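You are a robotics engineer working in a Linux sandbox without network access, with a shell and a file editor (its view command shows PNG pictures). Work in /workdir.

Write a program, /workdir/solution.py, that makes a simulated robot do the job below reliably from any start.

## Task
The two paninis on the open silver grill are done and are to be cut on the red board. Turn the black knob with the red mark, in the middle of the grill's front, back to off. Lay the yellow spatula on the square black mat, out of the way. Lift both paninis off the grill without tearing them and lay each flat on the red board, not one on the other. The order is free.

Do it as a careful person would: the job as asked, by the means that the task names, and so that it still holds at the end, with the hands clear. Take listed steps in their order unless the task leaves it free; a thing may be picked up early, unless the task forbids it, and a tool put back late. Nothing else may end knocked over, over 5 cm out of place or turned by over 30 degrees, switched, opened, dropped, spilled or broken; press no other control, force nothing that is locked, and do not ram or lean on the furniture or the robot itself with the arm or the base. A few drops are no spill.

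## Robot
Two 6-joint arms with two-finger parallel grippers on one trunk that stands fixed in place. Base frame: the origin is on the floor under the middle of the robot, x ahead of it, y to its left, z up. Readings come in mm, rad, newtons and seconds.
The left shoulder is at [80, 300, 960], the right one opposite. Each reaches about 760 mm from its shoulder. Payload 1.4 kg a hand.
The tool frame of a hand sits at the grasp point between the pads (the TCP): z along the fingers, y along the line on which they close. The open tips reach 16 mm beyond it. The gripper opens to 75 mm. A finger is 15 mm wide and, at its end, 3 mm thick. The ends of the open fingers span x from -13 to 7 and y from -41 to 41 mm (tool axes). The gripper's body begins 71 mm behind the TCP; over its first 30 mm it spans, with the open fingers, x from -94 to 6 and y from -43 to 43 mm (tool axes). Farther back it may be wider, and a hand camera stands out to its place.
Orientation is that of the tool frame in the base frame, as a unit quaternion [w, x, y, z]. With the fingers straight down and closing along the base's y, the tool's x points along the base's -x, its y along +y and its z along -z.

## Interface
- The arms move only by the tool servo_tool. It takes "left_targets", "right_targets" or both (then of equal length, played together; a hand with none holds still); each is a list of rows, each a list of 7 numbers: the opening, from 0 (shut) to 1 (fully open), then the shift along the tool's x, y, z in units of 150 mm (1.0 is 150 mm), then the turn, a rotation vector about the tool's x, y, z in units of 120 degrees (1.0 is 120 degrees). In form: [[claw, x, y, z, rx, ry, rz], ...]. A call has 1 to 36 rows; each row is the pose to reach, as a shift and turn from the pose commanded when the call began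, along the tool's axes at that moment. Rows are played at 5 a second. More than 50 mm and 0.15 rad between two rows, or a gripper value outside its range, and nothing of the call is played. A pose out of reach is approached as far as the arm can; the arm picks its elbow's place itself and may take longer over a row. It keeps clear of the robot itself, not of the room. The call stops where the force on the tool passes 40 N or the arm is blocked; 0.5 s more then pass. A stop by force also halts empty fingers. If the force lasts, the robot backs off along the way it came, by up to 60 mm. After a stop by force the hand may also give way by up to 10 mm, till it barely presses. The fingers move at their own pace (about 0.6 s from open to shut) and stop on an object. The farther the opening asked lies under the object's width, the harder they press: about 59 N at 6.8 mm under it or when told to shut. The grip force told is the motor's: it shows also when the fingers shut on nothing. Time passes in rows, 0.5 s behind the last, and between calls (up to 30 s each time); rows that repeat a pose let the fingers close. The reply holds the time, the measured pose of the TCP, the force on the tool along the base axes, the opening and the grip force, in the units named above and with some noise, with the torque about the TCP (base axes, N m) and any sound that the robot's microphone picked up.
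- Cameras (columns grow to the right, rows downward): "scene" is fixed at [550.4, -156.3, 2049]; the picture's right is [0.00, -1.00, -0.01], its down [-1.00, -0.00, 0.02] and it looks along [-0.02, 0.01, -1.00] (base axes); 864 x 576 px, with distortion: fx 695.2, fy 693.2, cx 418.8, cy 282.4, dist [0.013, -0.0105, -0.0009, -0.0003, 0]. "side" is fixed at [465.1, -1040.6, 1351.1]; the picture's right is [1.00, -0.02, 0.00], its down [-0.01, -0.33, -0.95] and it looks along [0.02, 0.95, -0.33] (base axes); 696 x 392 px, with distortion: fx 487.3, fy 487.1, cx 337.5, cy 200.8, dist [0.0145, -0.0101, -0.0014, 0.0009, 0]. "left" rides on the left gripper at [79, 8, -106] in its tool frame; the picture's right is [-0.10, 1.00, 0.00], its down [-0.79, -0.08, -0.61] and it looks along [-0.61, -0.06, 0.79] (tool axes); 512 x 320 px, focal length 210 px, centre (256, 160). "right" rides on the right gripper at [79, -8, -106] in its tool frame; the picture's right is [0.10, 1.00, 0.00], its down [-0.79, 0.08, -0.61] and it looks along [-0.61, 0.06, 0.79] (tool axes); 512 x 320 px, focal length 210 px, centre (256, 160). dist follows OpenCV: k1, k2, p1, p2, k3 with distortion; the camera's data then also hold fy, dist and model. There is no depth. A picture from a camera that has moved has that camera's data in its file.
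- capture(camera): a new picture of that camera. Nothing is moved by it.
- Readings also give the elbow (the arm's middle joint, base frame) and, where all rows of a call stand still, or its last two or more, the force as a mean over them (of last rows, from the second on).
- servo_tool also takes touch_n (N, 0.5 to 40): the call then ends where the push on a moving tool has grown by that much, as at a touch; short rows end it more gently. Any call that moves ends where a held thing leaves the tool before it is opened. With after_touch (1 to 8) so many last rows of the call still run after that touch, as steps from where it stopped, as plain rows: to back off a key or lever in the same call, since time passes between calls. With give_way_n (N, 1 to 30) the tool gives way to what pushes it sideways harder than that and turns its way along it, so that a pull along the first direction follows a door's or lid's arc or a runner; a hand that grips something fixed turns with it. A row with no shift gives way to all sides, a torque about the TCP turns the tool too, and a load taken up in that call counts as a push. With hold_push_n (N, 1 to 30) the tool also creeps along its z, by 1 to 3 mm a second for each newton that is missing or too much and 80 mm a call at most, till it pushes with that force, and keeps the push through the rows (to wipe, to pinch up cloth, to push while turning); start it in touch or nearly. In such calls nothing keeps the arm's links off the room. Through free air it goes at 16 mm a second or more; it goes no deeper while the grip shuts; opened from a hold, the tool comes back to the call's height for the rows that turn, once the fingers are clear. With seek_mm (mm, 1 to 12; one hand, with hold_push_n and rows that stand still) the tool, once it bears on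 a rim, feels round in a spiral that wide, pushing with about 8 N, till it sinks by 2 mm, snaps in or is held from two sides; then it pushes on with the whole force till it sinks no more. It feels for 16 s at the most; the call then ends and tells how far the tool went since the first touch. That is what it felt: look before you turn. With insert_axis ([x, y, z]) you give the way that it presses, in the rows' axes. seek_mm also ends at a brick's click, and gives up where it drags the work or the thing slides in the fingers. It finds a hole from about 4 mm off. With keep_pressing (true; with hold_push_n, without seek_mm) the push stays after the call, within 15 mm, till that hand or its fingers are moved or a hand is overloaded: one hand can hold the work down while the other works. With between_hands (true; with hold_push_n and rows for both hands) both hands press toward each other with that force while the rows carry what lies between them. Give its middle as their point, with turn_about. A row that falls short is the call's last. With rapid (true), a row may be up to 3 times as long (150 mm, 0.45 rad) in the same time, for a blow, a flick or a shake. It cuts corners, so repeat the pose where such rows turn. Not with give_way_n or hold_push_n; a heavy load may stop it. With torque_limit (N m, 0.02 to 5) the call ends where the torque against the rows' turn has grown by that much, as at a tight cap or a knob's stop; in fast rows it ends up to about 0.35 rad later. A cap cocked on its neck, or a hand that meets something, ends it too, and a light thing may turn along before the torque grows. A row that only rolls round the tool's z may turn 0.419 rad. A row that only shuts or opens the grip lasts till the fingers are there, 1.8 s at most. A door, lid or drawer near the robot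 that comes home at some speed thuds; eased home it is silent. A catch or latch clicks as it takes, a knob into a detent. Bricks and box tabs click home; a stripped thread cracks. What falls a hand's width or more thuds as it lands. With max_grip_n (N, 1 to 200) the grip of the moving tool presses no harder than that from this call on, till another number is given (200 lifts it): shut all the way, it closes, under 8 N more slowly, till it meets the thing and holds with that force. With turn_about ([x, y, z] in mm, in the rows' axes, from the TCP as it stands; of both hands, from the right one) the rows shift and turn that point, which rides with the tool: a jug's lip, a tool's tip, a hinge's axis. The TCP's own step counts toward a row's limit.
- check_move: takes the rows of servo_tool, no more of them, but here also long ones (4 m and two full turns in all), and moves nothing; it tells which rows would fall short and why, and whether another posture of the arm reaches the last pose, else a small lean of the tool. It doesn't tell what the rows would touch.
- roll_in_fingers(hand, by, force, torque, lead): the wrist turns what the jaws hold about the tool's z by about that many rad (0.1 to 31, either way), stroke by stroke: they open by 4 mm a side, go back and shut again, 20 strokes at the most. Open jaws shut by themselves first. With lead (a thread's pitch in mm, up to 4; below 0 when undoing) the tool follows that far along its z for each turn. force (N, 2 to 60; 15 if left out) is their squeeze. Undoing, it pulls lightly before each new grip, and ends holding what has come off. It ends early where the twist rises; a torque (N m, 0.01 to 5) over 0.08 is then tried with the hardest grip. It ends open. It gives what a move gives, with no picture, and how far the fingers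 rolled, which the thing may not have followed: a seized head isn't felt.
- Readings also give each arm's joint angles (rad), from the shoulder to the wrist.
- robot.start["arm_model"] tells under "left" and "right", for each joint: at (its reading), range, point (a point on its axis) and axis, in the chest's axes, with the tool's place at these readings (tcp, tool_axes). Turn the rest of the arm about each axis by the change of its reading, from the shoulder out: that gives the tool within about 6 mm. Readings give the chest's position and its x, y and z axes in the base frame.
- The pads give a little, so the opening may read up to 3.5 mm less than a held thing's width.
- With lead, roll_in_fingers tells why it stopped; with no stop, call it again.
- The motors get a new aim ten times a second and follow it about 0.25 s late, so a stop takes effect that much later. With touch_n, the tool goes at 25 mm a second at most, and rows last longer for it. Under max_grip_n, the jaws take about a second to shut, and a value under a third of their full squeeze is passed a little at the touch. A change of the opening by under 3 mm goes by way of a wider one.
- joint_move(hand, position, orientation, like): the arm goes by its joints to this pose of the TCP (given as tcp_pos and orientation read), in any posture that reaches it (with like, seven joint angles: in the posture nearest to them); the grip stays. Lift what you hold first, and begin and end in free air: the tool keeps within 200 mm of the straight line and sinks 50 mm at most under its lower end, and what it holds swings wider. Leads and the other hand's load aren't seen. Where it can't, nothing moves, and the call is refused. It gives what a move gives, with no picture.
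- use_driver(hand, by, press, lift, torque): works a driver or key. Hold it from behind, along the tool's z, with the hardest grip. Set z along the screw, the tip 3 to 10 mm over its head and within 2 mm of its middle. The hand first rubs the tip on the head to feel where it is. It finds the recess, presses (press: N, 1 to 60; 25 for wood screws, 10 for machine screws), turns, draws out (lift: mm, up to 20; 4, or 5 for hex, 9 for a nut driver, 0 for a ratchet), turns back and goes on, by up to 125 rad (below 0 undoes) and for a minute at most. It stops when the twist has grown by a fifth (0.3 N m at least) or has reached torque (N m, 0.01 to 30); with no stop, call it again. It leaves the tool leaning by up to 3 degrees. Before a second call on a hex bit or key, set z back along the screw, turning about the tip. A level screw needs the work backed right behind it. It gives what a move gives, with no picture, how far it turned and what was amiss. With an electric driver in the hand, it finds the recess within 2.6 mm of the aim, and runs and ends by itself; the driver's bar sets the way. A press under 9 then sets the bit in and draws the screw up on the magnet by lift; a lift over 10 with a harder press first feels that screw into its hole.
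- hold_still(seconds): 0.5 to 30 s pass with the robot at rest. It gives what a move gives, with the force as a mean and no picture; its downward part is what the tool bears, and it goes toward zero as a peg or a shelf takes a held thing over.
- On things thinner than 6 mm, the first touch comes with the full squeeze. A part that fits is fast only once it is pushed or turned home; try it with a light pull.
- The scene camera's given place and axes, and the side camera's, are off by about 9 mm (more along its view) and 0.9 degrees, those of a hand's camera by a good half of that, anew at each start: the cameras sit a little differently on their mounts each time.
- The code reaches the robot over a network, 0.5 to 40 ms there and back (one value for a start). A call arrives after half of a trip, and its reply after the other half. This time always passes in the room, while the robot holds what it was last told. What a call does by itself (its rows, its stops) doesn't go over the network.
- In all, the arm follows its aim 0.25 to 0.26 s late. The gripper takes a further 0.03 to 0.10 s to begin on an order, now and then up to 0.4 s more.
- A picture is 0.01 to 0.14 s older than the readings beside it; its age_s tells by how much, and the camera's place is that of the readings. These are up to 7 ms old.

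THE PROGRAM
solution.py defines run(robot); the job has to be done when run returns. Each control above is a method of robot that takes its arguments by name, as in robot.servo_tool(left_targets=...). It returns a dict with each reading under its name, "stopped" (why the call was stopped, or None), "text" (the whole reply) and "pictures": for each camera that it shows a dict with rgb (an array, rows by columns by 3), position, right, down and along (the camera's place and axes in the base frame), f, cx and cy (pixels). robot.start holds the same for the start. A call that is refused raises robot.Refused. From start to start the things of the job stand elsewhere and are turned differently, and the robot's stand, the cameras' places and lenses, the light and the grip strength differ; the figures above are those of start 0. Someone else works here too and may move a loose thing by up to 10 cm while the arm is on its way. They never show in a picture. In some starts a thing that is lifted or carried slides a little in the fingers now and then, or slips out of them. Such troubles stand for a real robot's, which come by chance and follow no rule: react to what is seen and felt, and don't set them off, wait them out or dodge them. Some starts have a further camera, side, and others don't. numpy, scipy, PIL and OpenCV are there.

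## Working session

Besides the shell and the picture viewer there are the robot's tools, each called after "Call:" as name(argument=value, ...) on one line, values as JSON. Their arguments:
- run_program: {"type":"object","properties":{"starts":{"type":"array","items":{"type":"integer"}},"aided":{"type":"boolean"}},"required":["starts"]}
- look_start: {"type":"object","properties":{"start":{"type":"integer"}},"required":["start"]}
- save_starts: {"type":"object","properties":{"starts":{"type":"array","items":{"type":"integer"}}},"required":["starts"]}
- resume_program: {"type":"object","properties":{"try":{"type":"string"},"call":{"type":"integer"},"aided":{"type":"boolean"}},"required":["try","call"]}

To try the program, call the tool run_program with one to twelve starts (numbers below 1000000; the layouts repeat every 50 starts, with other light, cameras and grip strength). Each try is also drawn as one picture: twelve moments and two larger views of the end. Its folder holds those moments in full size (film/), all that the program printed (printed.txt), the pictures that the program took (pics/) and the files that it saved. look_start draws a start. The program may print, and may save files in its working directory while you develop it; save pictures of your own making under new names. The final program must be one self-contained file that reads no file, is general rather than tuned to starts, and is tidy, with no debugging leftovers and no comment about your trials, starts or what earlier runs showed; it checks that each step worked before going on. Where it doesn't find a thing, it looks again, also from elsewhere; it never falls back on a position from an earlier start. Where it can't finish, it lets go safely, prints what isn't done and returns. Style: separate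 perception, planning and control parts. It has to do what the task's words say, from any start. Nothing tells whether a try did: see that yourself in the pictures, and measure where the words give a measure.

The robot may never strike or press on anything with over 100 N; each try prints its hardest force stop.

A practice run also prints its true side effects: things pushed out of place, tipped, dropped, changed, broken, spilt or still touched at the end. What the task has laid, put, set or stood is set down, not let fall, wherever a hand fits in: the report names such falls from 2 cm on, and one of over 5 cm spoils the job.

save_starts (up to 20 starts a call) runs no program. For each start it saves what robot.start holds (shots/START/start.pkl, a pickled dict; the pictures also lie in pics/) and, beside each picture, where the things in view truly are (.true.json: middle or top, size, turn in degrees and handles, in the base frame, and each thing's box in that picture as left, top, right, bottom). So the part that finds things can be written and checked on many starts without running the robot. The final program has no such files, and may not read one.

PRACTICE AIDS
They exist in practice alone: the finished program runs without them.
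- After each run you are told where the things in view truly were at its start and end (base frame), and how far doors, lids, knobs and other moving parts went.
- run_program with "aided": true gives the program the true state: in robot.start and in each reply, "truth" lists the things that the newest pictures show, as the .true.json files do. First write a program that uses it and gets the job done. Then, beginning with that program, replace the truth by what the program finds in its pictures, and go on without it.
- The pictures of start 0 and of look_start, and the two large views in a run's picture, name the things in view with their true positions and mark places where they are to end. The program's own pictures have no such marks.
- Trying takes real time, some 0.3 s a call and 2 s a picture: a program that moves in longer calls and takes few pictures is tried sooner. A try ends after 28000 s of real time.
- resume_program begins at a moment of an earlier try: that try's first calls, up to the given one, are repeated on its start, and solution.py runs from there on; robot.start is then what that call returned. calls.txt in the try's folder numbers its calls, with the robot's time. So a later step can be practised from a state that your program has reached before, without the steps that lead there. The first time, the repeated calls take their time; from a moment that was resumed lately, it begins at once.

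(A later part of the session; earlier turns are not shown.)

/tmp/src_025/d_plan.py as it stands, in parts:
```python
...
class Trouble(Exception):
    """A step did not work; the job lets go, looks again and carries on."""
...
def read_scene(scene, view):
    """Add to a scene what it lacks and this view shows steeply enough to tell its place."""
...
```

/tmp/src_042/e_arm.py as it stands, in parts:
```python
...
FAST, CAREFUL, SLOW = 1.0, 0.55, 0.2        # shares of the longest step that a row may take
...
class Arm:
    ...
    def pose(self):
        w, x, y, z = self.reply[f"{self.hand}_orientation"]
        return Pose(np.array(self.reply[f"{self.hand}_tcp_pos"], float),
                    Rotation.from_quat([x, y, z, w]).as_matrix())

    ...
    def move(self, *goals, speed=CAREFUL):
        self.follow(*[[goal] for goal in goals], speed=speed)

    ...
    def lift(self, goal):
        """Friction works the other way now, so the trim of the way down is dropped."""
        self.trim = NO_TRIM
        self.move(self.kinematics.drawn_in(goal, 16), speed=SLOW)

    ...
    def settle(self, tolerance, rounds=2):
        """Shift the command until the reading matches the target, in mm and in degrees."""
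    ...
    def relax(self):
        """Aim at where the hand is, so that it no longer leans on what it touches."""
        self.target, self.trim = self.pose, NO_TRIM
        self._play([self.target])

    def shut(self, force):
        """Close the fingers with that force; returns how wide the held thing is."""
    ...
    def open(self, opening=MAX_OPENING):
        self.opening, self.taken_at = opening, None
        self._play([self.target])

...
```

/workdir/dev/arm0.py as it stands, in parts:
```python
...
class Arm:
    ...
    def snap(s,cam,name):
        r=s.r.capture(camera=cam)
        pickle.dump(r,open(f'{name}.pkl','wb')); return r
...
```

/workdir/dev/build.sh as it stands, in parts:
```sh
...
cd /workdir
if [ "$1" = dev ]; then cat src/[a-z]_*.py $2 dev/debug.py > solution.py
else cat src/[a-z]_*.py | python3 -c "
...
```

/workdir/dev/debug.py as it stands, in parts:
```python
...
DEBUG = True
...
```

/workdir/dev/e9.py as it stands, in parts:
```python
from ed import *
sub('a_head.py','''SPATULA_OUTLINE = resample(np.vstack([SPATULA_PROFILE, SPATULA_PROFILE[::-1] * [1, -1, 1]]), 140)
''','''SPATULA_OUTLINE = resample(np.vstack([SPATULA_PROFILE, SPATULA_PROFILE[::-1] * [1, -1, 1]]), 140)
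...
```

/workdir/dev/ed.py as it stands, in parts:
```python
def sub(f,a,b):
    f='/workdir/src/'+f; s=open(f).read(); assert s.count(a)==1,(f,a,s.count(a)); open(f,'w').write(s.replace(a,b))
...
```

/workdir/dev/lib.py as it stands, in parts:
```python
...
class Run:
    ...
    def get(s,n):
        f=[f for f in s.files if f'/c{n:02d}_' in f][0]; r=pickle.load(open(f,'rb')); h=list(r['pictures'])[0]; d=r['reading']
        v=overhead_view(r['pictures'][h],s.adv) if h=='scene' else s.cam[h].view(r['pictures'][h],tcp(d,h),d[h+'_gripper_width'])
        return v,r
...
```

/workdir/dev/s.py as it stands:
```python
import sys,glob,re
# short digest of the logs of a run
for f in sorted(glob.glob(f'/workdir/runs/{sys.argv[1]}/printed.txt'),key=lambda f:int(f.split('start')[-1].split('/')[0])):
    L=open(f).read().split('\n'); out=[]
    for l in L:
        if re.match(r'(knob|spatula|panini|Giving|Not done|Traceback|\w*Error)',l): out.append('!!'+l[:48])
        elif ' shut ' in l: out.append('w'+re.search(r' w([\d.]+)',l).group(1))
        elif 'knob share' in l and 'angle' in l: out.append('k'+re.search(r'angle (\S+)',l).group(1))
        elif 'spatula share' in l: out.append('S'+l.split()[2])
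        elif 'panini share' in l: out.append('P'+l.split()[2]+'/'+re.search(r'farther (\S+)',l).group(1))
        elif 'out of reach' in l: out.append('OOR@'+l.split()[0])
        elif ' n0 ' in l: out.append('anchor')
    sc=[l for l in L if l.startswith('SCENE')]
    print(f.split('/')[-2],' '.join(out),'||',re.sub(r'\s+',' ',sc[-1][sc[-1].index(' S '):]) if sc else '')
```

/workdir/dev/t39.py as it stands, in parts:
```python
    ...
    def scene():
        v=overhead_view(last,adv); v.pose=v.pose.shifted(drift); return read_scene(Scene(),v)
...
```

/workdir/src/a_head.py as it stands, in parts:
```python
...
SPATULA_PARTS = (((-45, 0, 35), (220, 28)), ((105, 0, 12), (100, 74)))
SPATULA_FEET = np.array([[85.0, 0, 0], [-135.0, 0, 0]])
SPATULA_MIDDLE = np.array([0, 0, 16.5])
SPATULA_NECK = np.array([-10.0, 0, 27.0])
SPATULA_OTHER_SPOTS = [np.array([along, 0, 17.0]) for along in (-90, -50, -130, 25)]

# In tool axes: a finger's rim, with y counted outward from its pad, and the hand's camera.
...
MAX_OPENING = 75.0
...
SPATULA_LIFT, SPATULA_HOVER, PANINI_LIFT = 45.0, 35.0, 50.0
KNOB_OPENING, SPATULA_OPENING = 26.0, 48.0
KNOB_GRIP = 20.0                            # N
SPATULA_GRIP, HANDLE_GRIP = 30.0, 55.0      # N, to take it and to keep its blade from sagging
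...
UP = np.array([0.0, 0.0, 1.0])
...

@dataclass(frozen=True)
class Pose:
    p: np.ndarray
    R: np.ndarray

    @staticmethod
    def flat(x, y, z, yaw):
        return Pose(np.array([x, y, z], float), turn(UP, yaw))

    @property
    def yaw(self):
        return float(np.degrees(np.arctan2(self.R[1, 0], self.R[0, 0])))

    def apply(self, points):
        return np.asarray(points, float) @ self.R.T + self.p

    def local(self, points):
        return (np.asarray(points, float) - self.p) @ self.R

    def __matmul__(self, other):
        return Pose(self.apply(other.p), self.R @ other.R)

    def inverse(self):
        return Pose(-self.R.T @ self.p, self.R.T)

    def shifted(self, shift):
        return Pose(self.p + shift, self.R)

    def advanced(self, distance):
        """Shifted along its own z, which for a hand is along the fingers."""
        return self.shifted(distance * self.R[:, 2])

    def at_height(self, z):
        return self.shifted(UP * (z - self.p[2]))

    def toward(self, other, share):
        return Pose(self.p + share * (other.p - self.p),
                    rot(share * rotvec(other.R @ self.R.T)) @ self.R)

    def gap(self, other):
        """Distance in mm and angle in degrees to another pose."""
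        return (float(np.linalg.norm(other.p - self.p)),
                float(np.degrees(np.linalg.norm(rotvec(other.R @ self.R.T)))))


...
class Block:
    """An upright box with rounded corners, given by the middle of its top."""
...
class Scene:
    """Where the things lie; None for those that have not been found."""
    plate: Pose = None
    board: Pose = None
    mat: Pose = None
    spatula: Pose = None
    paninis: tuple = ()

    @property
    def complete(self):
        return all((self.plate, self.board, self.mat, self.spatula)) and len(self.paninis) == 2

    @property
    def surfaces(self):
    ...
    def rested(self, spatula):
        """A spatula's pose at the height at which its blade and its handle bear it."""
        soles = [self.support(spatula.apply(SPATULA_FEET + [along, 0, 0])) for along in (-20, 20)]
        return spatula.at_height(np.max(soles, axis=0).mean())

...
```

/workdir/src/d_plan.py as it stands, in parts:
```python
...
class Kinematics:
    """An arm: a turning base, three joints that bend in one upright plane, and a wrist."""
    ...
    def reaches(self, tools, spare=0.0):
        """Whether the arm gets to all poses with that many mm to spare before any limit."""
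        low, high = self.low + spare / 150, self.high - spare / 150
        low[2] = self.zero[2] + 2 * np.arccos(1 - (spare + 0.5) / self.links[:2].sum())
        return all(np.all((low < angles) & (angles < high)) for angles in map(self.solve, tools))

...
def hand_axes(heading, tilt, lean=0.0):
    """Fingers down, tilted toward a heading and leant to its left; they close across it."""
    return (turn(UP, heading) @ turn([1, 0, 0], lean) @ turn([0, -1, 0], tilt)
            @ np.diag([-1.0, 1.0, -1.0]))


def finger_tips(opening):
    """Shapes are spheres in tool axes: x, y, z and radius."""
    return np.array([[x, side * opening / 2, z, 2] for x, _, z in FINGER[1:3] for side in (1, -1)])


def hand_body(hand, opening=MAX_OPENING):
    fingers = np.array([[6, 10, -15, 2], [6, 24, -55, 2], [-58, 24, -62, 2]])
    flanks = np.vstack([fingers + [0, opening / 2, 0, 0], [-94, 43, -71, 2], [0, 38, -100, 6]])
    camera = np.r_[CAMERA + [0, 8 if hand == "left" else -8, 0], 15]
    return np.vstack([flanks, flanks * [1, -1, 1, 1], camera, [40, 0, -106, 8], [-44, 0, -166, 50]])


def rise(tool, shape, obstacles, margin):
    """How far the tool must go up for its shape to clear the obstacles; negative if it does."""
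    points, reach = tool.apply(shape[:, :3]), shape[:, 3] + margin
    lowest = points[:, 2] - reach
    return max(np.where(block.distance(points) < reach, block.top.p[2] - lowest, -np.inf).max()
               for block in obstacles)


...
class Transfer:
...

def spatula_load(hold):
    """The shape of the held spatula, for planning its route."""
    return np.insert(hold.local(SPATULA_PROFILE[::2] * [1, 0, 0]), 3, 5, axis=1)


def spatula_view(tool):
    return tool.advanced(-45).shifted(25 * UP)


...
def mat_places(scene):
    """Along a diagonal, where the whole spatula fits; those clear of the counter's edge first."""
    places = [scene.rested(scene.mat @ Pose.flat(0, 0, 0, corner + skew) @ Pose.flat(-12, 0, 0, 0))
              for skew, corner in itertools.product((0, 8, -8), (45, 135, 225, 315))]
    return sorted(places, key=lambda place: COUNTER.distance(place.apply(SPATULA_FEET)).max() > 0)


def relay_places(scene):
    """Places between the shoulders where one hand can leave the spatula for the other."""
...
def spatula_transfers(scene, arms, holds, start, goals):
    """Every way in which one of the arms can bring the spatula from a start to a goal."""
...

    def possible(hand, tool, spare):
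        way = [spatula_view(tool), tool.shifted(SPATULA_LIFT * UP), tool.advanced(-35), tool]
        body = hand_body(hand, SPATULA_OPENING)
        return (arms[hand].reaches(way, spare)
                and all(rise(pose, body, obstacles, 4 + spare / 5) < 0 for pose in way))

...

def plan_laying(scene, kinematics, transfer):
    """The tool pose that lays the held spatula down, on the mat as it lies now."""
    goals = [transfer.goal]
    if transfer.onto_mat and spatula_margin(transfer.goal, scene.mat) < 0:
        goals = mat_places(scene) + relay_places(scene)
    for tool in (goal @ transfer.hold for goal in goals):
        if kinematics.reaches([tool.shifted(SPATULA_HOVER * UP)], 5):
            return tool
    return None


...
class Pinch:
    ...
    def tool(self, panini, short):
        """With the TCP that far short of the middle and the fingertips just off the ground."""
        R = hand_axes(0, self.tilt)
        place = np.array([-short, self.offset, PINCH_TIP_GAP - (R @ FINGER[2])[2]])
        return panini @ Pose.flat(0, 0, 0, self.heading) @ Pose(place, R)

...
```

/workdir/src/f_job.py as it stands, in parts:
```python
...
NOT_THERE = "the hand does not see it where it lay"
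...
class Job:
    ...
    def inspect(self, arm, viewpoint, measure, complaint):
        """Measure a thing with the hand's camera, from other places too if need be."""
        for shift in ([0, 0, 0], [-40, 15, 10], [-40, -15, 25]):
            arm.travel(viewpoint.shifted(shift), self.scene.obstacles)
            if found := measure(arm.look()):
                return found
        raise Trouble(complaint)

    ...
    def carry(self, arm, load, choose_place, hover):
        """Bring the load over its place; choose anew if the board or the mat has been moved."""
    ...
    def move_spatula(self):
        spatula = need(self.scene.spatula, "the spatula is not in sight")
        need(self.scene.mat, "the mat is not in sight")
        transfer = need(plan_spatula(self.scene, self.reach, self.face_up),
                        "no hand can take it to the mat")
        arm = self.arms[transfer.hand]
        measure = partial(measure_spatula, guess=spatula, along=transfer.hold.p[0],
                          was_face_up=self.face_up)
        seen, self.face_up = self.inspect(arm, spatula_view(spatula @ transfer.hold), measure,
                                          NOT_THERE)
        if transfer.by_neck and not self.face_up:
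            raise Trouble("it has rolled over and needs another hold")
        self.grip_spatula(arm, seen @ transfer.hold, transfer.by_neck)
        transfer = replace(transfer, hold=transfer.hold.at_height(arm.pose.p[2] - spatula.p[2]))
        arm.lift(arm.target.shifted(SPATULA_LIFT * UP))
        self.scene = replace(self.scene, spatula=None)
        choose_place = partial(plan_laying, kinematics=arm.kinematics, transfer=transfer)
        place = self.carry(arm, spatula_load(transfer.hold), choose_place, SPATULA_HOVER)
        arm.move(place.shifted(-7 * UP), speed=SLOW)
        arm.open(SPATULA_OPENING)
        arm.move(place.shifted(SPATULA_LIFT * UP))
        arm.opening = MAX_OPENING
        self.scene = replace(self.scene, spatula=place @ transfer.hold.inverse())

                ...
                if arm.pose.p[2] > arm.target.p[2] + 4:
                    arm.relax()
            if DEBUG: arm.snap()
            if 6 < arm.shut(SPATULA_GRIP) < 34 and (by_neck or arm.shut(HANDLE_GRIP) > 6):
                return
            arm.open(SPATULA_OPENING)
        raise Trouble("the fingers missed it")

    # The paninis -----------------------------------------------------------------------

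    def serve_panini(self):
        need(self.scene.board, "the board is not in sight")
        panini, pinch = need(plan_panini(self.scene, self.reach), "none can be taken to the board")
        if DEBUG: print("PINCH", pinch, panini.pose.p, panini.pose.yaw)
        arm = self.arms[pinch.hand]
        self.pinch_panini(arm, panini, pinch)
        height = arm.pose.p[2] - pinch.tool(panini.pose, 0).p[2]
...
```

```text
                                                                                                                                                                                                                                                                                                                                                                                                                                                                                                                                                                                                                                                                                                                                                                                                                                                                                                                                                                                                                                                                                                                                                                                                                                                                                                                                                                                                                                                                                                                                                                                                                                                                                                                                                                                                                                                                                                                                                                                                                                                        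                                                                                                                                                                                                                                                                                                                                                                                                                                                                                                                                         END

start 467: the program ran to its end; ended at 88 s after 53 calls; force stops 0; side effects: none; picture: runs/045_start467/film.png
truly, at the start (base frame, mm): function dial middle [512.0, -518.0, 957.0], turned to 80.5 degrees (shut 0.0, open 80.0); high heat spatula middle [550.0, -181.0, 936.0], turned -90.0 degrees; table mat top [571.0, 171.0, 916.0], turned -28.0 degrees; panini middle [620.0, -457.0, 1024.0]; board top [550.0, -180.0, 921.0], turned 0.0 degrees; panini middle [616.0, -590.0, 1024.0]; heat dial middle [512.0, -590.0, 956.0], turned to 216.0 degrees (shut 0.0, open 216.0); table mat middle [571.0, 171.0, 913.0], turned -28.0 degrees; dinner plate middle [550.0, 600.0, 922.0], turned -90.0 degrees; top right drawer unit drawer middle [542.0, -590.0, 778.0], slid to 0.0 (shut 0.0, open 475.0); panini grill middle [650.0, -520.0, 974.0], turned -90.0 degrees; left cabinet drawer middle [542.0, 555.0, 778.0], slid to 0.0 (shut 0.0, open 475.0); plastic board middle [550.0, -180.0, 915.0], turned 0.0 degrees
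truly, at the end (base frame, mm): function dial middle [512.0, -518.0, 957.0], turned to 80.5 degrees (shut 0.0, open 80.0); high heat spatula middle [567.0, 124.0, 933.0], turned -63.0 degrees; table mat top [571.0, 171.0, 916.0], turned -28.0 degrees; panini middle [620.0, -457.0, 1024.0]; board top [550.0, -180.0, 921.0], turned 0.0 degrees; panini middle [616.0, -590.0, 1024.0]; heat dial middle [512.0, -590.0, 956.0], turned to 216.0 degrees (shut 0.0, open 216.0); dinner plate middle [550.0, 600.0, 922.0], turned -90.0 degrees; panini grill middle [650.0, -520.0, 974.0], turned -90.0 degrees; left cabinet drawer middle [542.0, 555.0, 778.0], slid to 0.0 (shut 0.0, open 475.0); top right drawer unit drawer middle [542.0, -590.0, 778.0], slid to 0.0 (shut 0.0, open 475.0); drip drawer middle [660.0, -632.0, 929.0], slid to 0.0 (shut 0.0, open 95.0)
truly, parts that move: function dial turns from 0 (shut) to 80 (open) degrees: 80.5 at the start, 80.5 to 80.5 on the way, 80.5 at the end; heat dial turns from 0 (shut) to 216 (open) degrees: 216 at the start, 216 to 216 on the way, 216 at the end; top right drawer unit drawer slides from 0 (shut) to 475 (open) mm: 0 at the start, 0 to 0 on the way, 0 at the end; left cabinet drawer slides from 0 (shut) to 475 (open) mm: 0 at the start, 0 to 0 on the way, 0 at the end; drip drawer slides from 0 (shut) to 95 (open) mm: 0 at the start, 0 to 0 on the way, 0 at the end; second right drawer unit drawer slides from 0 (shut) to 475 (open) mm: 0 at the start, 0 to 0 on the way, 0 at the end; upper grill plate turns from 0 (shut) to 21 (open) degrees: 2.6 at the start, 2.6 to 2.6 on the way, 2.6 at the end; middle cabinet drawer slides from 0 (shut) to 475 (open) mm: 0 at the start, 0 to 0 on the way, 0 at the end
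                                                                                                                                                                                                                                                                                                                                                                                                                                                                                                                                                                                                                                                                                                                                                                                                                                                                                                                                                                                                                                                                                                                                                                                                                                                                                                                                                                                                                                                                                                                                                                                                                                                                                                                                                                                                                                                                                                                                                                                                                                                                                                                                                                                                                                                                                                                                                                                                                                                                                                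                                                                                                 END

start 468: the program ran to its end; ended at 106 s after 51 calls; force stops 0; side effects: none; picture: runs/045_start468/film.png
truly, at the start (base frame, mm): function dial middle [512.0, -518.0, 957.0], turned to 80.5 degrees (shut 0.0, open 80.0); high heat spatula middle [550.0, -181.0, 936.0], turned -90.0 degrees; table mat top [483.0, 235.0, 916.0], turned 25.0 degrees; panini middle [620.0, -457.0, 1024.0]; board top [550.0, -180.0, 921.0], turned 0.0 degrees; panini middle [616.0, -590.0, 1024.0]; table mat middle [483.0, 235.0, 913.0], turned 25.0 degrees; heat dial middle [512.0, -590.0, 956.0], turned to 216.0 degrees (shut 0.0, open 216.0); dinner plate middle [550.0, 600.0, 922.0], turned -90.0 degrees; top right drawer unit drawer middle [542.0, -590.0, 778.0], slid to 0.0 (shut 0.0, open 475.0); panini grill middle [650.0, -520.0, 974.0], turned -90.0 degrees; left cabinet drawer middle [542.0, 555.0, 778.0], slid to 0.0 (shut 0.0, open 475.0); plastic board middle [550.0, -180.0, 915.0], turned 0.0 degrees
truly, at the end (base frame, mm): function dial middle [512.0, -518.0, 957.0], turned to 80.5 degrees (shut 0.0, open 80.0); high heat spatula middle [646.0, -101.0, 937.0], turned -56.0 degrees; table mat top [483.0, 235.0, 916.0], turned 25.0 degrees; panini middle [620.0, -457.0, 1024.0]; board top [550.0, -180.0, 921.0], turned 0.0 degrees; panini middle [616.0, -590.0, 1024.0]; heat dial middle [512.0, -590.0, 956.0], turned to 216.0 degrees (shut 0.0, open 216.0); dinner plate middle [550.0, 600.0, 922.0], turned -90.0 degrees; table mat middle [483.0, 235.0, 913.0], turned 25.0 degrees; panini grill middle [650.0, -520.0, 974.0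], turned -90.0 degrees; left cabinet drawer middle [542.0, 555.0, 778.0], slid to 0.0 (shut 0.0, open 475.0); top right drawer unit drawer middle [542.0, -590.0, 778.0], slid to 0.0 (shut 0.0, open 475.0)
truly, parts that move: function dial turns from 0 (shut) to 80 (open) degrees: 80.5 at the start, 80.5 to 80.5 on the way, 80.5 at the end; heat dial turns from 0 (shut) to 216 (open) degrees: 216 at the start, 216 to 216 on the way, 216 at the end; top right drawer unit drawer slides from 0 (shut) to 475 (open) mm: 0 at the start, 0 to 0 on the way, 0 at the end; left cabinet drawer slides from 0 (shut) to 475 (open) mm: 0 at the start, 0 to 0 on the way, 0 at the end; second right drawer unit drawer slides from 0 (shut) to 475 (open) mm: 0 at the start, 0 to 0 on the way, 0 at the end; upper grill plate turns from 0 (shut) to 21 (open) degrees: 2.6 at the start, 2.6 to 2.6 on the way, 2.6 at the end; middle cabinet drawer slides from 0 (shut) to 475 (open) mm: 0 at the start, 0 to 0 on the way, 0 at the end; kettle switch turns from 0 (shut) to 14 (open) degrees: 0 at the start, 0 to 0 on the way, 0 at the end
                                                                                                                                                                                                                                                                                                                                                                                                                                                                                                                                                                                                                                                                                                                                                                                                                                                                                                                                                                                                                                                                                                                                                                                                                                                                                                                   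                                                                                                                                                                                                                                                                                                                                                                                                                                                                                                                                                                                                                                                                                                                                                                                                                                                                                                                                                                                                                                                                                                                                                                                                                                                                              END

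start 469: the program ran to its end; ended at 100 s after 54 calls; force stops 0; side effects: none; picture: runs/045_start469/film.png
truly, at the start (base frame, mm): function dial middle [512.0, -518.0, 957.0], turned to 80.5 degrees (shut 0.0, open 80.0); high heat spatula middle [550.0, -181.0, 936.0], turned -90.0 degrees; table mat top [539.0, 194.0, 916.0], turned 3.0 degrees; panini middle [620.0, -457.0, 1024.0]; board top [550.0, -180.0, 921.0], turned 0.0 degrees; panini middle [616.0, -590.0, 1024.0]; table mat middle [539.0, 194.0, 913.0], turned 3.0 degrees; heat dial middle [512.0, -590.0, 956.0], turned to 216.0 degrees (shut 0.0, open 216.0); dinner plate middle [550.0, 600.0, 922.0], turned -90.0 degrees; panini grill middle [650.0, -520.0, 974.0], turned -90.0 degrees; top right drawer unit drawer middle [542.0, -590.0, 778.0], slid to 0.0 (shut 0.0, open 475.0); plastic board middle [550.0, -180.0, 915.0], turned 0.0 degrees; left cabinet drawer middle [542.0, 555.0, 778.0], slid to 0.0 (shut 0.0, open 475.0)
truly, at the end (base frame, mm): function dial middle [512.0, -518.0, 957.0], turned to 80.5 degrees (shut 0.0, open 80.0); high heat spatula middle [519.0, 171.0, 932.0], turned -131.0 degrees; table mat top [539.0, 195.0, 916.0], turned 3.0 degrees; panini middle [612.0, -468.0, 1024.0]; board top [550.0, -180.0, 921.0], turned 0.0 degrees; panini middle [616.0, -590.0, 1024.0]; heat dial middle [512.0, -590.0, 956.0], turned to 216.0 degrees (shut 0.0, open 216.0); dinner plate middle [550.0, 600.0, 922.0], turned -90.0 degrees; panini grill middle [650.0, -520.0, 974.0], turned -90.0 degrees; top right drawer unit drawer middle [542.0, -590.0, 778.0], slid to 0.0 (shut 0.0, open 475.0); table mat middle [539.0, 195.0, 913.0], turned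 3.0 degrees; plastic board middle [550.0, -180.0, 915.0], turned 0.0 degrees
truly, parts that move: function dial turns from 0 (shut) to 80 (open) degrees: 80.5 at the start, 80.5 to 80.5 on the way, 80.5 at the end; heat dial turns from 0 (shut) to 216 (open) degrees: 216 at the start, 216 to 216 on the way, 216 at the end; top right drawer unit drawer slides from 0 (shut) to 475 (open) mm: 0 at the start, 0 to 0 on the way, 0 at the end; left cabinet drawer slides from 0 (shut) to 475 (open) mm: 0 at the start, 0 to 0 on the way, 0 at the end; second right drawer unit drawer slides from 0 (shut) to 475 (open) mm: 0 at the start, 0 to 0 on the way, 0 at the end; upper grill plate turns from 0 (shut) to 21 (open) degrees: 2.6 at the start, 2.6 to 2.6 on the way, 2.6 at the end; middle cabinet drawer slides from 0 (shut) to 475 (open) mm: 0 at the start, 0 to 0 on the way, 0 at the end; kettle switch turns from 0 (shut) to 14 (open) degrees: 0 at the start, 0 to 0 on the way, 0 at the end
                                                                                                                                                                                                                                                                                                                                                                                                                                                                                                                                                                                                                                                                                                                                                                                                                                                                                                                                                                                                                                                                                                                                                                                                                                                                                                                                                                                                                                                   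                                                                                                                                                                                                                                                                                                                                                                                                                                                                                                                                                                                                                                                                                                                                                                                                                                                                                                                                                                                                                                                                                                                                              END
```

```bash
cd /workdir; python3 dev/s.py '045_*' | sed 's/!!Not done: the paninis are not both on the board.//; s/\[(.*//; s/it has rolled over and needs another ho/ROLLED/g; s/spatula: //g' | cut -c1-400; for s in 460 461 462 463 464 465 466 467 468 469; do echo -n "$s: "; grep -A9 'PROBE share' runs/045_start$s/printed.txt | grep -o 'S[0-9][-0-9,./]*' | tail -1; done
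```

```text
045_start460 k85.0 S100/79/87/47 w17.7 !!PROBE drop S57/100/47/42 !!ROLLED S56/100/48/39 w24.6 w24.6  ||  S [492 234 916]-27 16 
045_start461 k83.0 S100/72/81/43 w18.2 !!PROBE drop S72/80/40/70 w0.7 w0.7 w0.7 w0.0 !!the fingers missed it S77/54/40/70 w7.2 S88/59/43/73 w17.7  ||  S [540 241 916]-77 13 
045_start462 k83.0 S100/74/87/45 w18.2 !!PROBE drop S99/52/43/80 w17.8 S100/68/40/40 w17.5  ||  S [525 177 916]30 19 
045_start463 k83.0 S100/73/90/47 w19.0 !!PROBE drop S74/97/41/67 !!ROLLED S64/65/47/59 w0.0 w0.0 w0.0 w0.0 !!the fingers missed it !!no hand can take it to the mat !!no hand can take it to the mat !!no hand can take it to the mat !!no hand can take it to the mat !!no hand can take it to the mat !!no hand can take it to the mat !!no hand can take it to the mat !!Not done: the spatula is not on the 
045_start464 k84.0 S100/74/84/44 w18.9 !!PROBE drop S88/67/41/43 w17.0  ||  S [529 233 916]-18 16 
045_start465 k84.0 S96/59/57/41 w17.4 !!PROBE drop S95/42/36/78 w17.4 !!it has slipped out of the fingers S96/51/35/78 w9.6 S94/56/52/51 w17.4  ||  S [504 278 916]-65 14 
045_start466 k83.0 S100/76/80/46 w18.5 !!PROBE drop S62/84/54/74 !!ROLLED S59/89/43/49 w0.0 w0.4 w0.4 w0.4 !!the fingers missed it !!no hand can take it to the mat !!no hand can take it to the mat !!no hand can take it to the mat !!no hand can take it to the mat !!no hand can take it to the mat !!no hand can take it to the mat !!no hand can take it to the mat !!Not done: the spatula is not on the 
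045_start467 k84.0 S97/59/61/34 w18.2 !!PROBE drop S97/60/59/34 w18.2 S100/79/65/23 w18.8 !!stopped in row 10 (left hand): the held anchor  ||  S [554 123 916]112 -1 
045_start468 k85.0 S99/77/88/42 w18.0 !!stopped in row 15 (right hand): the hel anchor S39/51/44/66 !!ROLLED S43/47/38/79 w0.9 w0.9 w0.9 w0.0 !!the fingers missed it !!no hand can take it to the mat !!no hand can take it to the mat !!no hand can take it to the mat !!no hand can take it to the mat !!no hand can take it to the mat !!no hand can take it to the mat !!no hand can take it to the mat !!N
045_start469 k81.0 S97/64/81/41 w17.7 !!PROBE drop S100/47/19/61 w17.3 S100/77/50/37 w17.3  ||  S [508 159 916]49 8 
460: S541,-14,927/122.0/178
461: S623,-50,940/85.0/175
462: S540,-85,933/119.0/3
463: S647,3,929/68.0/175
464: S612,72,932/139.0/11
465: S627,-70,933/107.0/3
466: S597,-11,925/79.0/176
467: S516,-208,934/-95.0/3
468: S614,-127,938/-66.0/128
469: S633,-163,935/108.0/2
```

```bash
cd /workdir; for s in 463 466 468; do echo == $s; sed -n '/needs another/,/missed it/p' runs/045_start$s/printed.txt | tail -n +5 | grep -v 'pic c.._scene' | cut -c1-150; done; for s in 464 469; do grep -n -m2 'P[0-9]*,-46[0-9]' runs/045_start$s/printed.txt | cut -c1-150; done; grep -B3 -A4 'left the tool' runs/045_start468/printed.txt | cut -c1-150
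```

```text
== 463
SCENE G [ 639 -526 1004]-1 B [ 548 -186  921]-1 M [476 186 916]14 S [651   2 916]-114 -215 [('[ 614 -460 1004]-37', -198), ('[ 609 -595 1004]-55', -34
70.4 r travel n23 p[615 -44 987] e[-1.4 -1.6  5.6] 0.5d F[2 0 2] M[-4 12 -4] w74.6 g0.1   
   pic c08_right
   spatula share 64/65/47/59 [ 0.3 21.8  6. ]
72.2 r move n3 p[624 -21 959] e[-0.2 -4.1  3. ] 0.6d F[-11  -7  -3] M[  3 -10   4] w49.6 g0.0   
73.4 r settle n1 p[624 -16 959] e[-0.1  0.7  2.6] 0.3d F[-3 -3  1] M[-3  2 -4] w47.7 g0.0   
75.2 r move n6 p[644   4 944] e[-0.2  1.8  9.7] 1.2d F[-12  -6  -1] M[ 6 -5 12] w47.7 g0.2 S652,12,929/70.0/175  
   pic c09_right
77.9 r shut n2 p[645   6 942] e[0.7 3.8 7.1] 1.2d F[-3 -2  1] M[ 3 -7  1] w0.0 g0.1 S669,10,927/65.0/178  
78.9 r shut n2 p[645   6 941] e[0.7 3.8 7. ] 1.2d F[-4 -2  0] M[ 3 -6  1] w0.0 g0.1   
79.8 r shut n2 p[645   6 941] e[0.7 3.8 7. ] 1.2d F[-3 -2  1] M[ 2 -3  0] w0.0 g0.1   
81.8 r open n1 p[649   4 946] e[ 4.9  2.6 11.3] 2.1d F[3 1 0] M[-1 -6 -3] w48.2 g0.0 S669,11,929/66.0/175  
82.5 r move n1 p[650   5 944] e[ 2.1  0.4 13.8] 1.7d F[-8 -4  1] M[1 5 1] w48.2 g0.1   
   pic c10_right
85.3 r shut n2 p[650   9 938] e[2.8 4.4 6.8] 1.6d F[-5 -2  0] M[ 7 -9  2] w0.0 g26.6 S674,11,925/67.0/170  
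86.9 r open n1 p[657   7 946] e[ 9.7  2.5 15.1] 3.5d F[0 0 0] M[ -1 -11  -3] w48.3 g0.1 S678,12,928/68.0/177  
spatula: the fingers missed it
== 466
SCENE G [ 638 -525 1004]-1 B [ 545 -189  921]-0 M [491 207 916]-9 S [594 -21 918]-101 -219 [('[ 610 -597 1004]-55', -346), ('[ 614 -462 1004]-37', -19
68.8 l travel n22 p[588  88 995] e[-4.5  3.4  1.4] 0.7d F[-10   5  -4] M[-2  3 -1] w75.0 g0.1   
   pic c08_left
   spatula share 59/89/43/49 [ 1.6 16.4 -3.5]
70.3 l move n3 p[594  95 962] e[-1.3 -2.2  5. ] 0.6d F[ 8 -4  3] M[ 1 16  4] w48.1 g0.1   
71.1 l settle n1 p[595  97 960] e[-0.2 -0.5  2.9] 0.5d F[ 5 -3  3] M[ 0  8 -9] w48.1 g0.0   
72.8 l move n6 p[615  88 940] e[ 1.7  2.6 10.5] 1.3d F[-11   3   0] M[ 3  9 -1] w47.9 g0.1 S599,-11,925/77.0/176 M495,213,913  
   pic c09_left
75.3 l shut n2 p[615  87 930] e[1.9 1.7 0.4] 0.5d F[0 0 1] M[ 2  2 -1] w0.0 g44.3 S675,-3,929/89.0/175 M496,213,913  
76.4 l open n1 p[626  84 940] e[12.5 -1.3 11. ] 3.7d F[2 0 1] M[ -6 -11  -4] w47.9 g0.1 M495,213,913  
77.2 l move n1 p[626  83 940] e[ 9.7  0.3 15.4] 3.6d F[-6  4  0] M[ 1 -6 -2] w47.9 g0.1   
   pic c10_left
79.7 l shut n2 p[620  84 929] e[4.2 1.3 4.6] 1.0d F[0 2 0] M[ 4 -5  2] w0.4 g0.0   
80.6 l shut n2 p[620  84 929] e[4.2 1.3 4.5] 1.0d F[0 0 1] M[-2 -6 -1] w0.4 g0.2   
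81.5 l shut n2 p[620  84 929] e[4.2 1.3 4.4] 1.0d F[-2  1  0] M[ 1 -7 -3] w0.4 g0.0   
82.6 l open n1 p[630  81 940] e[14.4 -1.8 15.6] 4.2d F[2 0 2] M[-3 -1 -2] w48.3 g0.1   
spatula: the fingers missed it
== 468
SCENE G [ 641 -520 1004]-0 B [ 550 -184  921]-0 M [486 231 916]25 S [ 617 -133  921]113 -395 [('[ 615 -594 1004]-56', -345), ('[ 618 -461 1004]-34', -
56.4 r travel n24 p[ 588 -121 1003] e[-2.3 -1.1  3.5] 0.4d F[-1  0  1] M[ 4  8 -1] w75.0 g0.1 A550,-180,915  
   pic c08_right
   spatula share 43/47/38/79 [-8.6  2.8  1.2]
58.1 r move n2 p[ 586 -118  959] e[ 0.2 -2.4 -8. ] 1.0d F[ 0  0 -1] M[-1 -1 -1] w48.0 g0.0   
58.8 r settle n1 p[ 586 -115  963] e[-0.4 -0.3 -3.3] 0.4d F[7 2 1] M[3 7 7] w48.0 g0.1   
59.6 r settle n1 p[ 585 -115  967] e[-0.5  0.2  0.4] 0.2d F[ 0 -1 -2] M[1 0 7] w48.0 g0.1   
61.4 r move n6 p[ 599 -108  951] e[-1.9  0.2 14.9] 1.0d F[-3 -2 -1] M[-5  7  7] w48.0 g0.1   
   pic c09_right
64.1 r shut n2 p[ 601 -107  951] e[ 0.3  1.6 15.2] 1.5d F[-1  0  0] M[-2  0  3] w0.9 g0.1 S640,-104,936/-54.0/118  
65.1 r shut n2 p[ 601 -107  951] e[ 0.3  1.6 15.1] 1.5d F[-1 -1  1] M[ 3 -1 -1] w0.9 g0.0   
66.0 r shut n2 p[ 601 -107  951] e[ 0.3  1.6 15.1] 1.5d F[-2 -1  0] M[ 1  2 -1] w0.9 g0.1   
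67.0 r open n1 p[ 601 -107  949] e[-0.   1.4 13.4] 1.4d F[-5 -2  0] M[-3 -4  1] w48.4 g0.0   
67.8 r move n1 p[ 602 -107  945] e[-1.7  0.8 14.9] 1.2d F[-6 -4 -1] M[-2  2  4] w48.4 g0.1   
   pic c10_right
70.5 r shut n2 p[ 602 -106  945] e[-1.2  1.4 14.8] 1.2d F[-3 -2  0] M[-3  5  4] w0.0 g40.4   
71.7 r open n1 p[ 604 -106  946] e[ 0.3  2.  15.7] 1.7d F[1 1 1] M[0 6 2] w48.0 g0.2 S646,-101,937/-56.0/106  
spatula: the fingers missed it
25:45.4 r travel n28 p[ 270 -500 1056] e[ 0.4 -0.4 -4.2] 1.0d F[ 2 -1  0] M[-8 -3  2] w74.7 g0.0 P590,-464,1024  
25:43.4 r travel n25 p[ 274 -498 1055] e[ 4.2  1.8 -5.3] 0.9d F[-1  2 -4] M[-5 -7  0] w74.5 g0.0 S633,-163,935/108.0/2 P612,-468,1024  
19.8 r shut n2 p[ 550 -184  944] e[ 0.4  2.2 -2. ] 0.2d F[-3 -2  0] M[ 1 -4  3] w18.0 g30.3 S547,-182,936/-89.0/1  
21.8 r move n7 p[ 547 -186  990] e[-2.  -0.  -1.6] 0.5d F[-1  1 -2] M[-3  4 -5] w18.0 g30.5 S544,-182,981/-89.0/1  
PROBE share [ 539.9   12.7 1027.3] [0.5 0.8 0.3]
25.4 r travel n36 p[ 579 -141  988] e[  38.9 -153.6  -39.7] 153.2d F[-4 -1 -1] M[-3 -6 -2] w0.0 g0.1 S614,-127,938/-66.0/128 stopped in row 15 (right 
spatula: stopped in row 15 (right hand): the held thing left the tool; the commanded pose is now the measured one
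26.4 r open n1 p[ 578 -140  987] e[-0.4  0.9 -0.2] 0.2d F[3 1 1] M[ 0 -2 -2] w26.0 g0.0   
27.6 r move n3 p[ 559 -145 1029] e[ 0.   0.6 -7.7] 0.9d F[-1  0 -3] M[-5 -9  0] w26.0 g0.1   
31.1 r travel n15 p[ 271 -501 1058] e[ 1.3 -1.3 -1.8] 0.6d F[ 4 -2  4] M[-4  1 -6] w75.0 g0.1   
31.9 r park n0 p[ 271 -501 1058] e[ 1.1 -1.2 -1.7] 0.6d F[ 2 -1  1] M[-4  3 -2] w75.0 g0.2   
```

```bash
cd /workdir; cp -r src /tmp/src_045; cd dev; python3 - <<'E'
from ed import *
sub('a_head.py','''SPATULA_OTHER_SPOTS = [np.array([along, 0, 17.0]) for along in (-90, -50, -130, 25)]
''','')
sub('a_head.py','''SPATULA_FEET =''','''ROLLED_SPATULA_PARTS = (((-85, 0, 22), (140, 26)), ((95, 0, 52), (120, 74)))
SPATULA_FEET =''')
sub('a_head.py','KNOB_OPENING, SPATULA_OPENING = 26.0, 48.0','KNOB_OPENING, NECK_OPENING, HANDLE_OPENING = 26.0, 48.0, 58.0')
s=open('../src/d_plan.py').read()
a=s.index('@dataclass(frozen=True)\nclass Transfer'); b=s.index('def spatula_load')
s=s[:a]+'''@dataclass(frozen=True)
class Hold:
    """A way to take the spatula, with the tool's poses in the spatula's frame."""
    awkwardness: float
    spare: float            # the reach that the arm must have left
    by_neck: bool
    grasp: Pose             # before the fingers shut
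    grip: Pose              # once they have turned it square to their pads

    @property
    def opening(self):
        return NECK_OPENING if self.by_neck else HANDLE_OPENING


@dataclass(frozen=True)
class Transfer:
    """Which hand takes the spatula, how it holds it and where it lays it."""
    hand: str
    hold: Hold
    goal: Pose
    onto_mat: bool = True


def lowered(tool, opening, floor):
    """The tool, drawn back along its fingers if their tips would be under that height."""
    lowest = tool.apply(finger_tips(opening)[:, :3])[:, 2].min()
    return tool.advanced(min(lowest - floor, 0) / -tool.R[2, 2])


def neck_holds():
    """Across the arched neck of a spatula that is face up, with the fingertips off the ground."""
    tilts, spares = {0: 0, 15: 4.5, 30: 9, 45: 40}, {40: 0, 28: 8.4, 16: 16.8, 8: 40}
    for heading, tilt, lean, spare in itertools.product((0, 180), tilts, range(-42, 43, 7), spares):
        R = hand_axes(heading, tilt, lean)
        grip = lowered(Pose(SPATULA_NECK - R @ [-2, 0, 5], R).advanced(6), NECK_OPENING, 1)
        yield Hold(tilts[tilt] + abs(lean) + spares[spare], spare, True, grip, grip)


def handle_holds():
    """Across the low handle, with the fingertips on the ground.

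    A leaning hand would shut above it, so the fingers are rather set askew and turn it.
    """
    spots, spares = {-90: 0, -50: 6, -130: 12, 20: 24}, {25: 0, 12: 12}
    parts = [Block(Pose.flat(*top, 0), size) for top, size in ROLLED_SPATULA_PARTS]
    body = np.vstack([hand_body(hand, HANDLE_OPENING) for hand in ("left", "right")])
    for along, heading, tilt, lean in itertools.product(
            spots, (0, 180), (0, 15, 30, 45), range(-30, 31, 10)):
        spot = Pose.flat(along, 0, 17, 0)
        grip = lowered(Pose(spot.p, hand_axes(heading, tilt, lean)).advanced(20), 16, -5)
        if rise(grip, body, parts, 0) < 0:
            for skew, spare in itertools.product(range(-30, 31, 15), spares):
                cost = spots[along] + spares[spare] + 0.2 * tilt + 0.1 * lean ** 2 + 0.5 * abs(skew)
                twist = spot @ Pose.flat(0, 0, 0, skew) @ spot.inverse()
                yield Hold(cost, spare, False, twist @ grip, grip)


'''+s[b:]
s=s.replace('''def spatula_load(hold):
    """The shape of the held spatula, for planning its route."""
    return np.insert(hold.local(''','''def spatula_load(grip):
    """The shape of the held spatula, for planning its route."""
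    return np.insert(grip.local(''')
a=s.index('    def possible(hand, tool, spare)'); b=s.index('def plan_laying')
s=s[:a]+'''    def possible(hand, hold, tool):
        way = [spatula_view(tool), tool.shifted(SPATULA_LIFT * UP), tool.advanced(-35), tool]
        body = hand_body(hand, hold.opening)
        return (arms[hand].reaches(way, hold.spare)
                and all(rise(pose, body, obstacles, 4 + hold.spare / 5) < 0 for pose in way))

    for hold, hand in itertools.product(holds, arms):
        if possible(hand, hold, start @ hold.grasp):
            for goal in goals:
                if possible(hand, hold, goal @ hold.grip):
                    yield Transfer(hand, hold, goal)


def plan_transfer(scene, arms, holds):
    """Straight to the mat if one hand reaches both; else to where the other hand can take over."""
    goals, holds = mat_places(scene), sorted(holds, key=lambda hold: hold.awkwardness)

    def direct(limit):
        easy = [hold for hold in holds if hold.awkwardness <= limit]
        yield from spatula_transfers(scene, arms, easy, scene.spatula, goals)

    def relayed(limit):
        easy = [hold for hold in holds if hold.awkwardness <= limit]
        for transfer in spatula_transfers(scene, arms, easy, scene.spatula, relay_places(scene)):
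            other = {hand: arms[hand] for hand in arms if hand != transfer.hand}
            if any(spatula_transfers(scene, other, easy, transfer.goal, goals)):
                yield replace(transfer, onto_mat=False)

    ways = direct(42), relayed(30), relayed(42), direct(70), relayed(70), relayed(np.inf)
    return next(itertools.chain(*ways), None)


def plan_spatula(scene, arms, face_up):
    """By its neck if that stands off the ground and can be reached; else by its handle."""
    transfer = plan_transfer(scene, arms, neck_holds()) if face_up else None
    return transfer or plan_transfer(scene, arms, handle_holds())


'''+s[b:]
s=s.replace('for tool in (goal @ transfer.hold for goal in goals):','for tool in (goal @ transfer.hold.grip for goal in goals):')
open('../src/d_plan.py','w').write(s)
s=open('../src/f_job.py').read()
a=s.index('        arm = self.arms[transfer.hand]'); b=s.index('    # The paninis')
s=s[:a]+'''        arm, hold = self.arms[transfer.hand], transfer.hold
        measure = partial(measure_spatula, guess=spatula, along=hold.grip.p[0],
                          was_face_up=self.face_up)
        seen, self.face_up = self.inspect(arm, spatula_view(spatula @ hold.grasp), measure,
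                                          NOT_THERE)
        if hold.by_neck and not self.face_up:
            raise Trouble("it has rolled over and needs another hold")
        self.grip_spatula(arm, seen, hold)
        hold = replace(hold, grip=hold.grip.at_height(arm.pose.p[2] - spatula.p[2]))
        arm.lift(arm.target.shifted(SPATULA_LIFT * UP))
        self.scene = replace(self.scene, spatula=None)
        choose_place = partial(plan_laying, kinematics=arm.kinematics,
                               transfer=replace(transfer, hold=hold))
        place = self.carry(arm, spatula_load(hold.grip), choose_place, SPATULA_HOVER)
        arm.move(place.shifted(-7 * UP), speed=SLOW)
        arm.open(hold.opening)
        arm.move(place.shifted(SPATULA_LIFT * UP))
        arm.opening = MAX_OPENING
        self.scene = replace(self.scene, spatula=place @ hold.grip.inverse())

    @staticmethod
    def grip_spatula(arm, spatula, hold):
        """Fingers that get no lower are on the ground; those that meet nothing are too high."""
        grasp, arm.opening = spatula @ hold.grasp, hold.opening
        arm.move(grasp.advanced(-35))
        arm.settle(3)
        for deeper in (0, 6):
            arm.move(grasp.advanced(deeper), speed=SLOW)
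            if hold.by_neck:
                arm.settle(4, rounds=1)
                if arm.pose.p[2] > arm.target.p[2] + 4:
                    arm.relax()
            if DEBUG: arm.snap()
            if 6 < arm.shut(SPATULA_GRIP) < 34 and (hold.by_neck or arm.shut(HANDLE_GRIP) > 6):
                return
            arm.open(hold.opening)
        raise Trouble("the fingers missed it")

'''+s[b:]
s=s.replace('''        arm, hold = self.arms[transfer.hand], transfer.hold
''','''        arm, hold = self.arms[transfer.hand], transfer.hold
        if DEBUG: print("HOLD", describe(transfer))
''')
open('../src/f_job.py','w').write(s)
open('debug.py','a').write('''def describe(t):
    if not t: return None
    h = t.hold; R = h.grip.R
    return f"{t.hand} mat={t.onto_mat} neck={h.by_neck} along {h.grip.p[0]:.0f} tilt {np.degrees(np.arcsin(R[2,0])):.0f} lean {np.degrees(np.arcsin(R[2,1])):.0f} skew {h.grasp.gap(h.grip)[1]:.0f} cost {h.awkwardness:.0f}"
''')
E
grep -n SPATULA_OPENING ../src/*; cat > t44.py <<'E'
from lib import *
exec(open('debug.py').read().split('def describe')[1].join(['def describe','']))
r=Run('/workdir/runs/044_start451'); K={h:Kinematics(r.start,h) for h in ('right','left')}
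v,_=r.get(5); sc=read_scene(Scene(),v)
t0=time.time(); t=plan_spatula(sc,K,True); print(describe(t), time.time()-t0, len(list(handle_holds())))
rng=np.random.default_rng(0)
cases=[(651,2,-114),(594,-21,-101),(617,-133,113),(541,38,100),(595,-157,98),(623,-50,-95)]+[(rng.uniform(500,630),rng.uniform(-200,120),rng.normal(90,25)) for _ in range(24)]
for x,y,yaw in cases:
    s=replace(sc,spatula=sc.rested(Pose.flat(x,y,0,yaw)))
    t0=time.time(); t=plan_spatula(s,K,False); print(round(x),round(y),round(yaw),describe(t),round(time.time()-t0))
E
timeout 570 python3 t44.py
```

```text
right mat=True neck=False along -127 tilt -30 lean 0 skew 0 cost 18 0.6903731822967529 1680
651 2 -114 None 1
594 -21 -101 left mat=False neck=False along -84 tilt -42 lean 20 skew 30 cost 76 2
617 -133 113 None 1
541 38 100 right mat=True neck=False along -83 tilt -45 lean 0 skew 30 cost 36 0
595 -157 98 right mat=False neck=False along -48 tilt -28 lean -20 skew 30 cost 79 1
623 -50 -95 left mat=False neck=False along -124 tilt -42 lean 20 skew 30 cost 88 1
583 -114 106 right mat=True neck=False along -44 tilt -44 lean -10 skew 30 cost 52 1
502 60 99 right mat=True neck=False along -83 tilt -45 lean 0 skew 30 cost 24 0
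579 33 72 right mat=True neck=False along -83 tilt -45 lean 0 skew 0 cost 21 0
622 61 91 right mat=False neck=False along -84 tilt -42 lean -20 skew 30 cost 76 1
611 -189 59 right mat=True neck=False along -43 tilt -45 lean 0 skew 30 cost 30 0
523 76 82 right mat=True neck=False along -83 tilt -45 lean 0 skew 0 cost 9 0
539 -65 87 right mat=True neck=False along -43 tilt -45 lean 0 skew 0 cost 27 0
516 15 99 right mat=True neck=False along -83 tilt -45 lean 0 skew 30 cost 24 0
580 -77 71 right mat=True neck=False along -83 tilt -45 lean 0 skew 0 cost 21 0
628 19 96 None 1
589 -76 86 right mat=True neck=False along -83 tilt -45 lean 0 skew 30 cost 36 0
594 -32 99 None 1
563 85 110 right mat=False neck=False along -84 tilt -42 lean -20 skew 30 cost 76 1
547 -17 128 right mat=False neck=False along 22 tilt -28 lean -20 skew 30 cost 97 1
577 -92 97 right mat=True neck=False along -83 tilt -45 lean 0 skew 30 cost 36 0
616 -127 139 None 1
511 66 99 right mat=True neck=False along -83 tilt -45 lean 0 skew 30 cost 24 0
531 80 106 right mat=True neck=False along -84 tilt -44 lean -10 skew 30 cost 46 1
544 -152 101 right mat=False neck=False along -47 tilt -29 lean -10 skew 30 cost 37 0
604 -126 73 right mat=True neck=False along -43 tilt -45 lean 0 skew 15 cost 22 0
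553 -136 133 right mat=False neck=False along -50 tilt 0 lean -20 skew 15 cost 66 1
575 -104 84 right mat=True neck=False along -43 tilt -45 lean 0 skew 15 cost 34 0
526 101 106 right mat=True neck=False along -84 tilt -44 lean -10 skew 30 cost 46 1
514 1 107 right mat=True neck=False along -83 tilt -45 lean 0 skew 30 cost 24 0
```

```bash
cd /workdir/dev; python3 - <<'E'
from ed import *
sub('a_head.py','= 26.0, 48.0, 58.0','= 26.0, 48.0, 66.0')
sub('d_plan.py','(0, 15, 30, 45), range(-30, 31, 10)):','(0, 15, 30, 45), range(-40, 41, 10)):')
sub('d_plan.py','itertools.product(range(-30, 31, 15), spares)','itertools.product(range(-45, 46, 15), spares)')
sub('d_plan.py','0.1 * lean ** 2 + 0.5 * abs(skew)','0.1 * lean ** 2 + 0.02 * skew ** 2')
sub('d_plan.py','''                cost = spots[along] + spares[spare] + 0.2 * tilt + 0.1 * lean ** 2 + 0.02 * skew ** 2
''','''                cost = spots[along] + spares[spare] + tilt / 5 + lean ** 2 / 10 + skew ** 2 / 50
''')
sub('f_job.py','< 34 and (hold.by_neck','< 40 and (hold.by_neck')
E
timeout 570 python3 t44.py
```

```text
right mat=True neck=False along -127 tilt -30 lean 0 skew 0 cost 18 0.7940223217010498 3024
651 2 -114 None 1
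594 -21 -101 left mat=False neck=False along -84 tilt -44 lean 10 skew 45 cost 72 1
617 -133 113 None 2
541 38 100 right mat=True neck=False along -83 tilt -45 lean 0 skew 30 cost 39 0
595 -157 98 right mat=False neck=False along -44 tilt -44 lean -10 skew 45 cost 78 1
623 -50 -95 left mat=False neck=False along -124 tilt -42 lean 20 skew 30 cost 91 1
583 -114 106 right mat=True neck=False along -44 tilt -44 lean -10 skew 30 cost 55 1
502 60 99 right mat=True neck=False along -83 tilt -45 lean 0 skew 15 cost 26 0
579 33 72 right mat=True neck=False along -83 tilt -45 lean 0 skew 0 cost 21 0
622 61 91 right mat=False neck=False along -84 tilt -42 lean -20 skew 30 cost 79 1
611 -189 59 right mat=True neck=False along -43 tilt -45 lean 0 skew 30 cost 33 0
523 76 82 right mat=True neck=False along -83 tilt -45 lean 0 skew 0 cost 9 0
539 -65 87 right mat=True neck=False along -83 tilt -45 lean 0 skew 15 cost 26 0
516 15 99 right mat=True neck=False along -83 tilt -45 lean 0 skew 15 cost 26 0
580 -77 71 right mat=True neck=False along -83 tilt -45 lean 0 skew 0 cost 21 0
628 19 96 None 2
589 -76 86 right mat=True neck=False along -83 tilt -45 lean 0 skew 30 cost 39 0
594 -32 99 right mat=True neck=False along -83 tilt -45 lean 0 skew 45 cost 62 1
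563 85 110 right mat=False neck=False along -84 tilt -42 lean -20 skew 30 cost 79 1
547 -17 128 right mat=False neck=False along 22 tilt -28 lean -20 skew 30 cost 100 1
577 -92 97 right mat=True neck=False along -83 tilt -45 lean 0 skew 30 cost 39 0
616 -127 139 None 2
511 66 99 right mat=True neck=False along -83 tilt -45 lean 0 skew 15 cost 26 0
531 80 106 right mat=True neck=False along -84 tilt -44 lean -10 skew 30 cost 49 1
544 -152 101 right mat=False neck=False along -47 tilt -29 lean -10 skew 15 cost 38 0
604 -126 73 right mat=True neck=False along -43 tilt -45 lean 0 skew 15 cost 20 0
553 -136 133 right mat=False neck=False along -50 tilt 0 lean -20 skew 15 cost 62 1
575 -104 84 right mat=True neck=False along -43 tilt -45 lean 0 skew 15 cost 32 0
526 101 106 right mat=True neck=False along -84 tilt -44 lean -10 skew 30 cost 49 1
514 1 107 right mat=True neck=False along -83 tilt -45 lean 0 skew 30 cost 27 0
```

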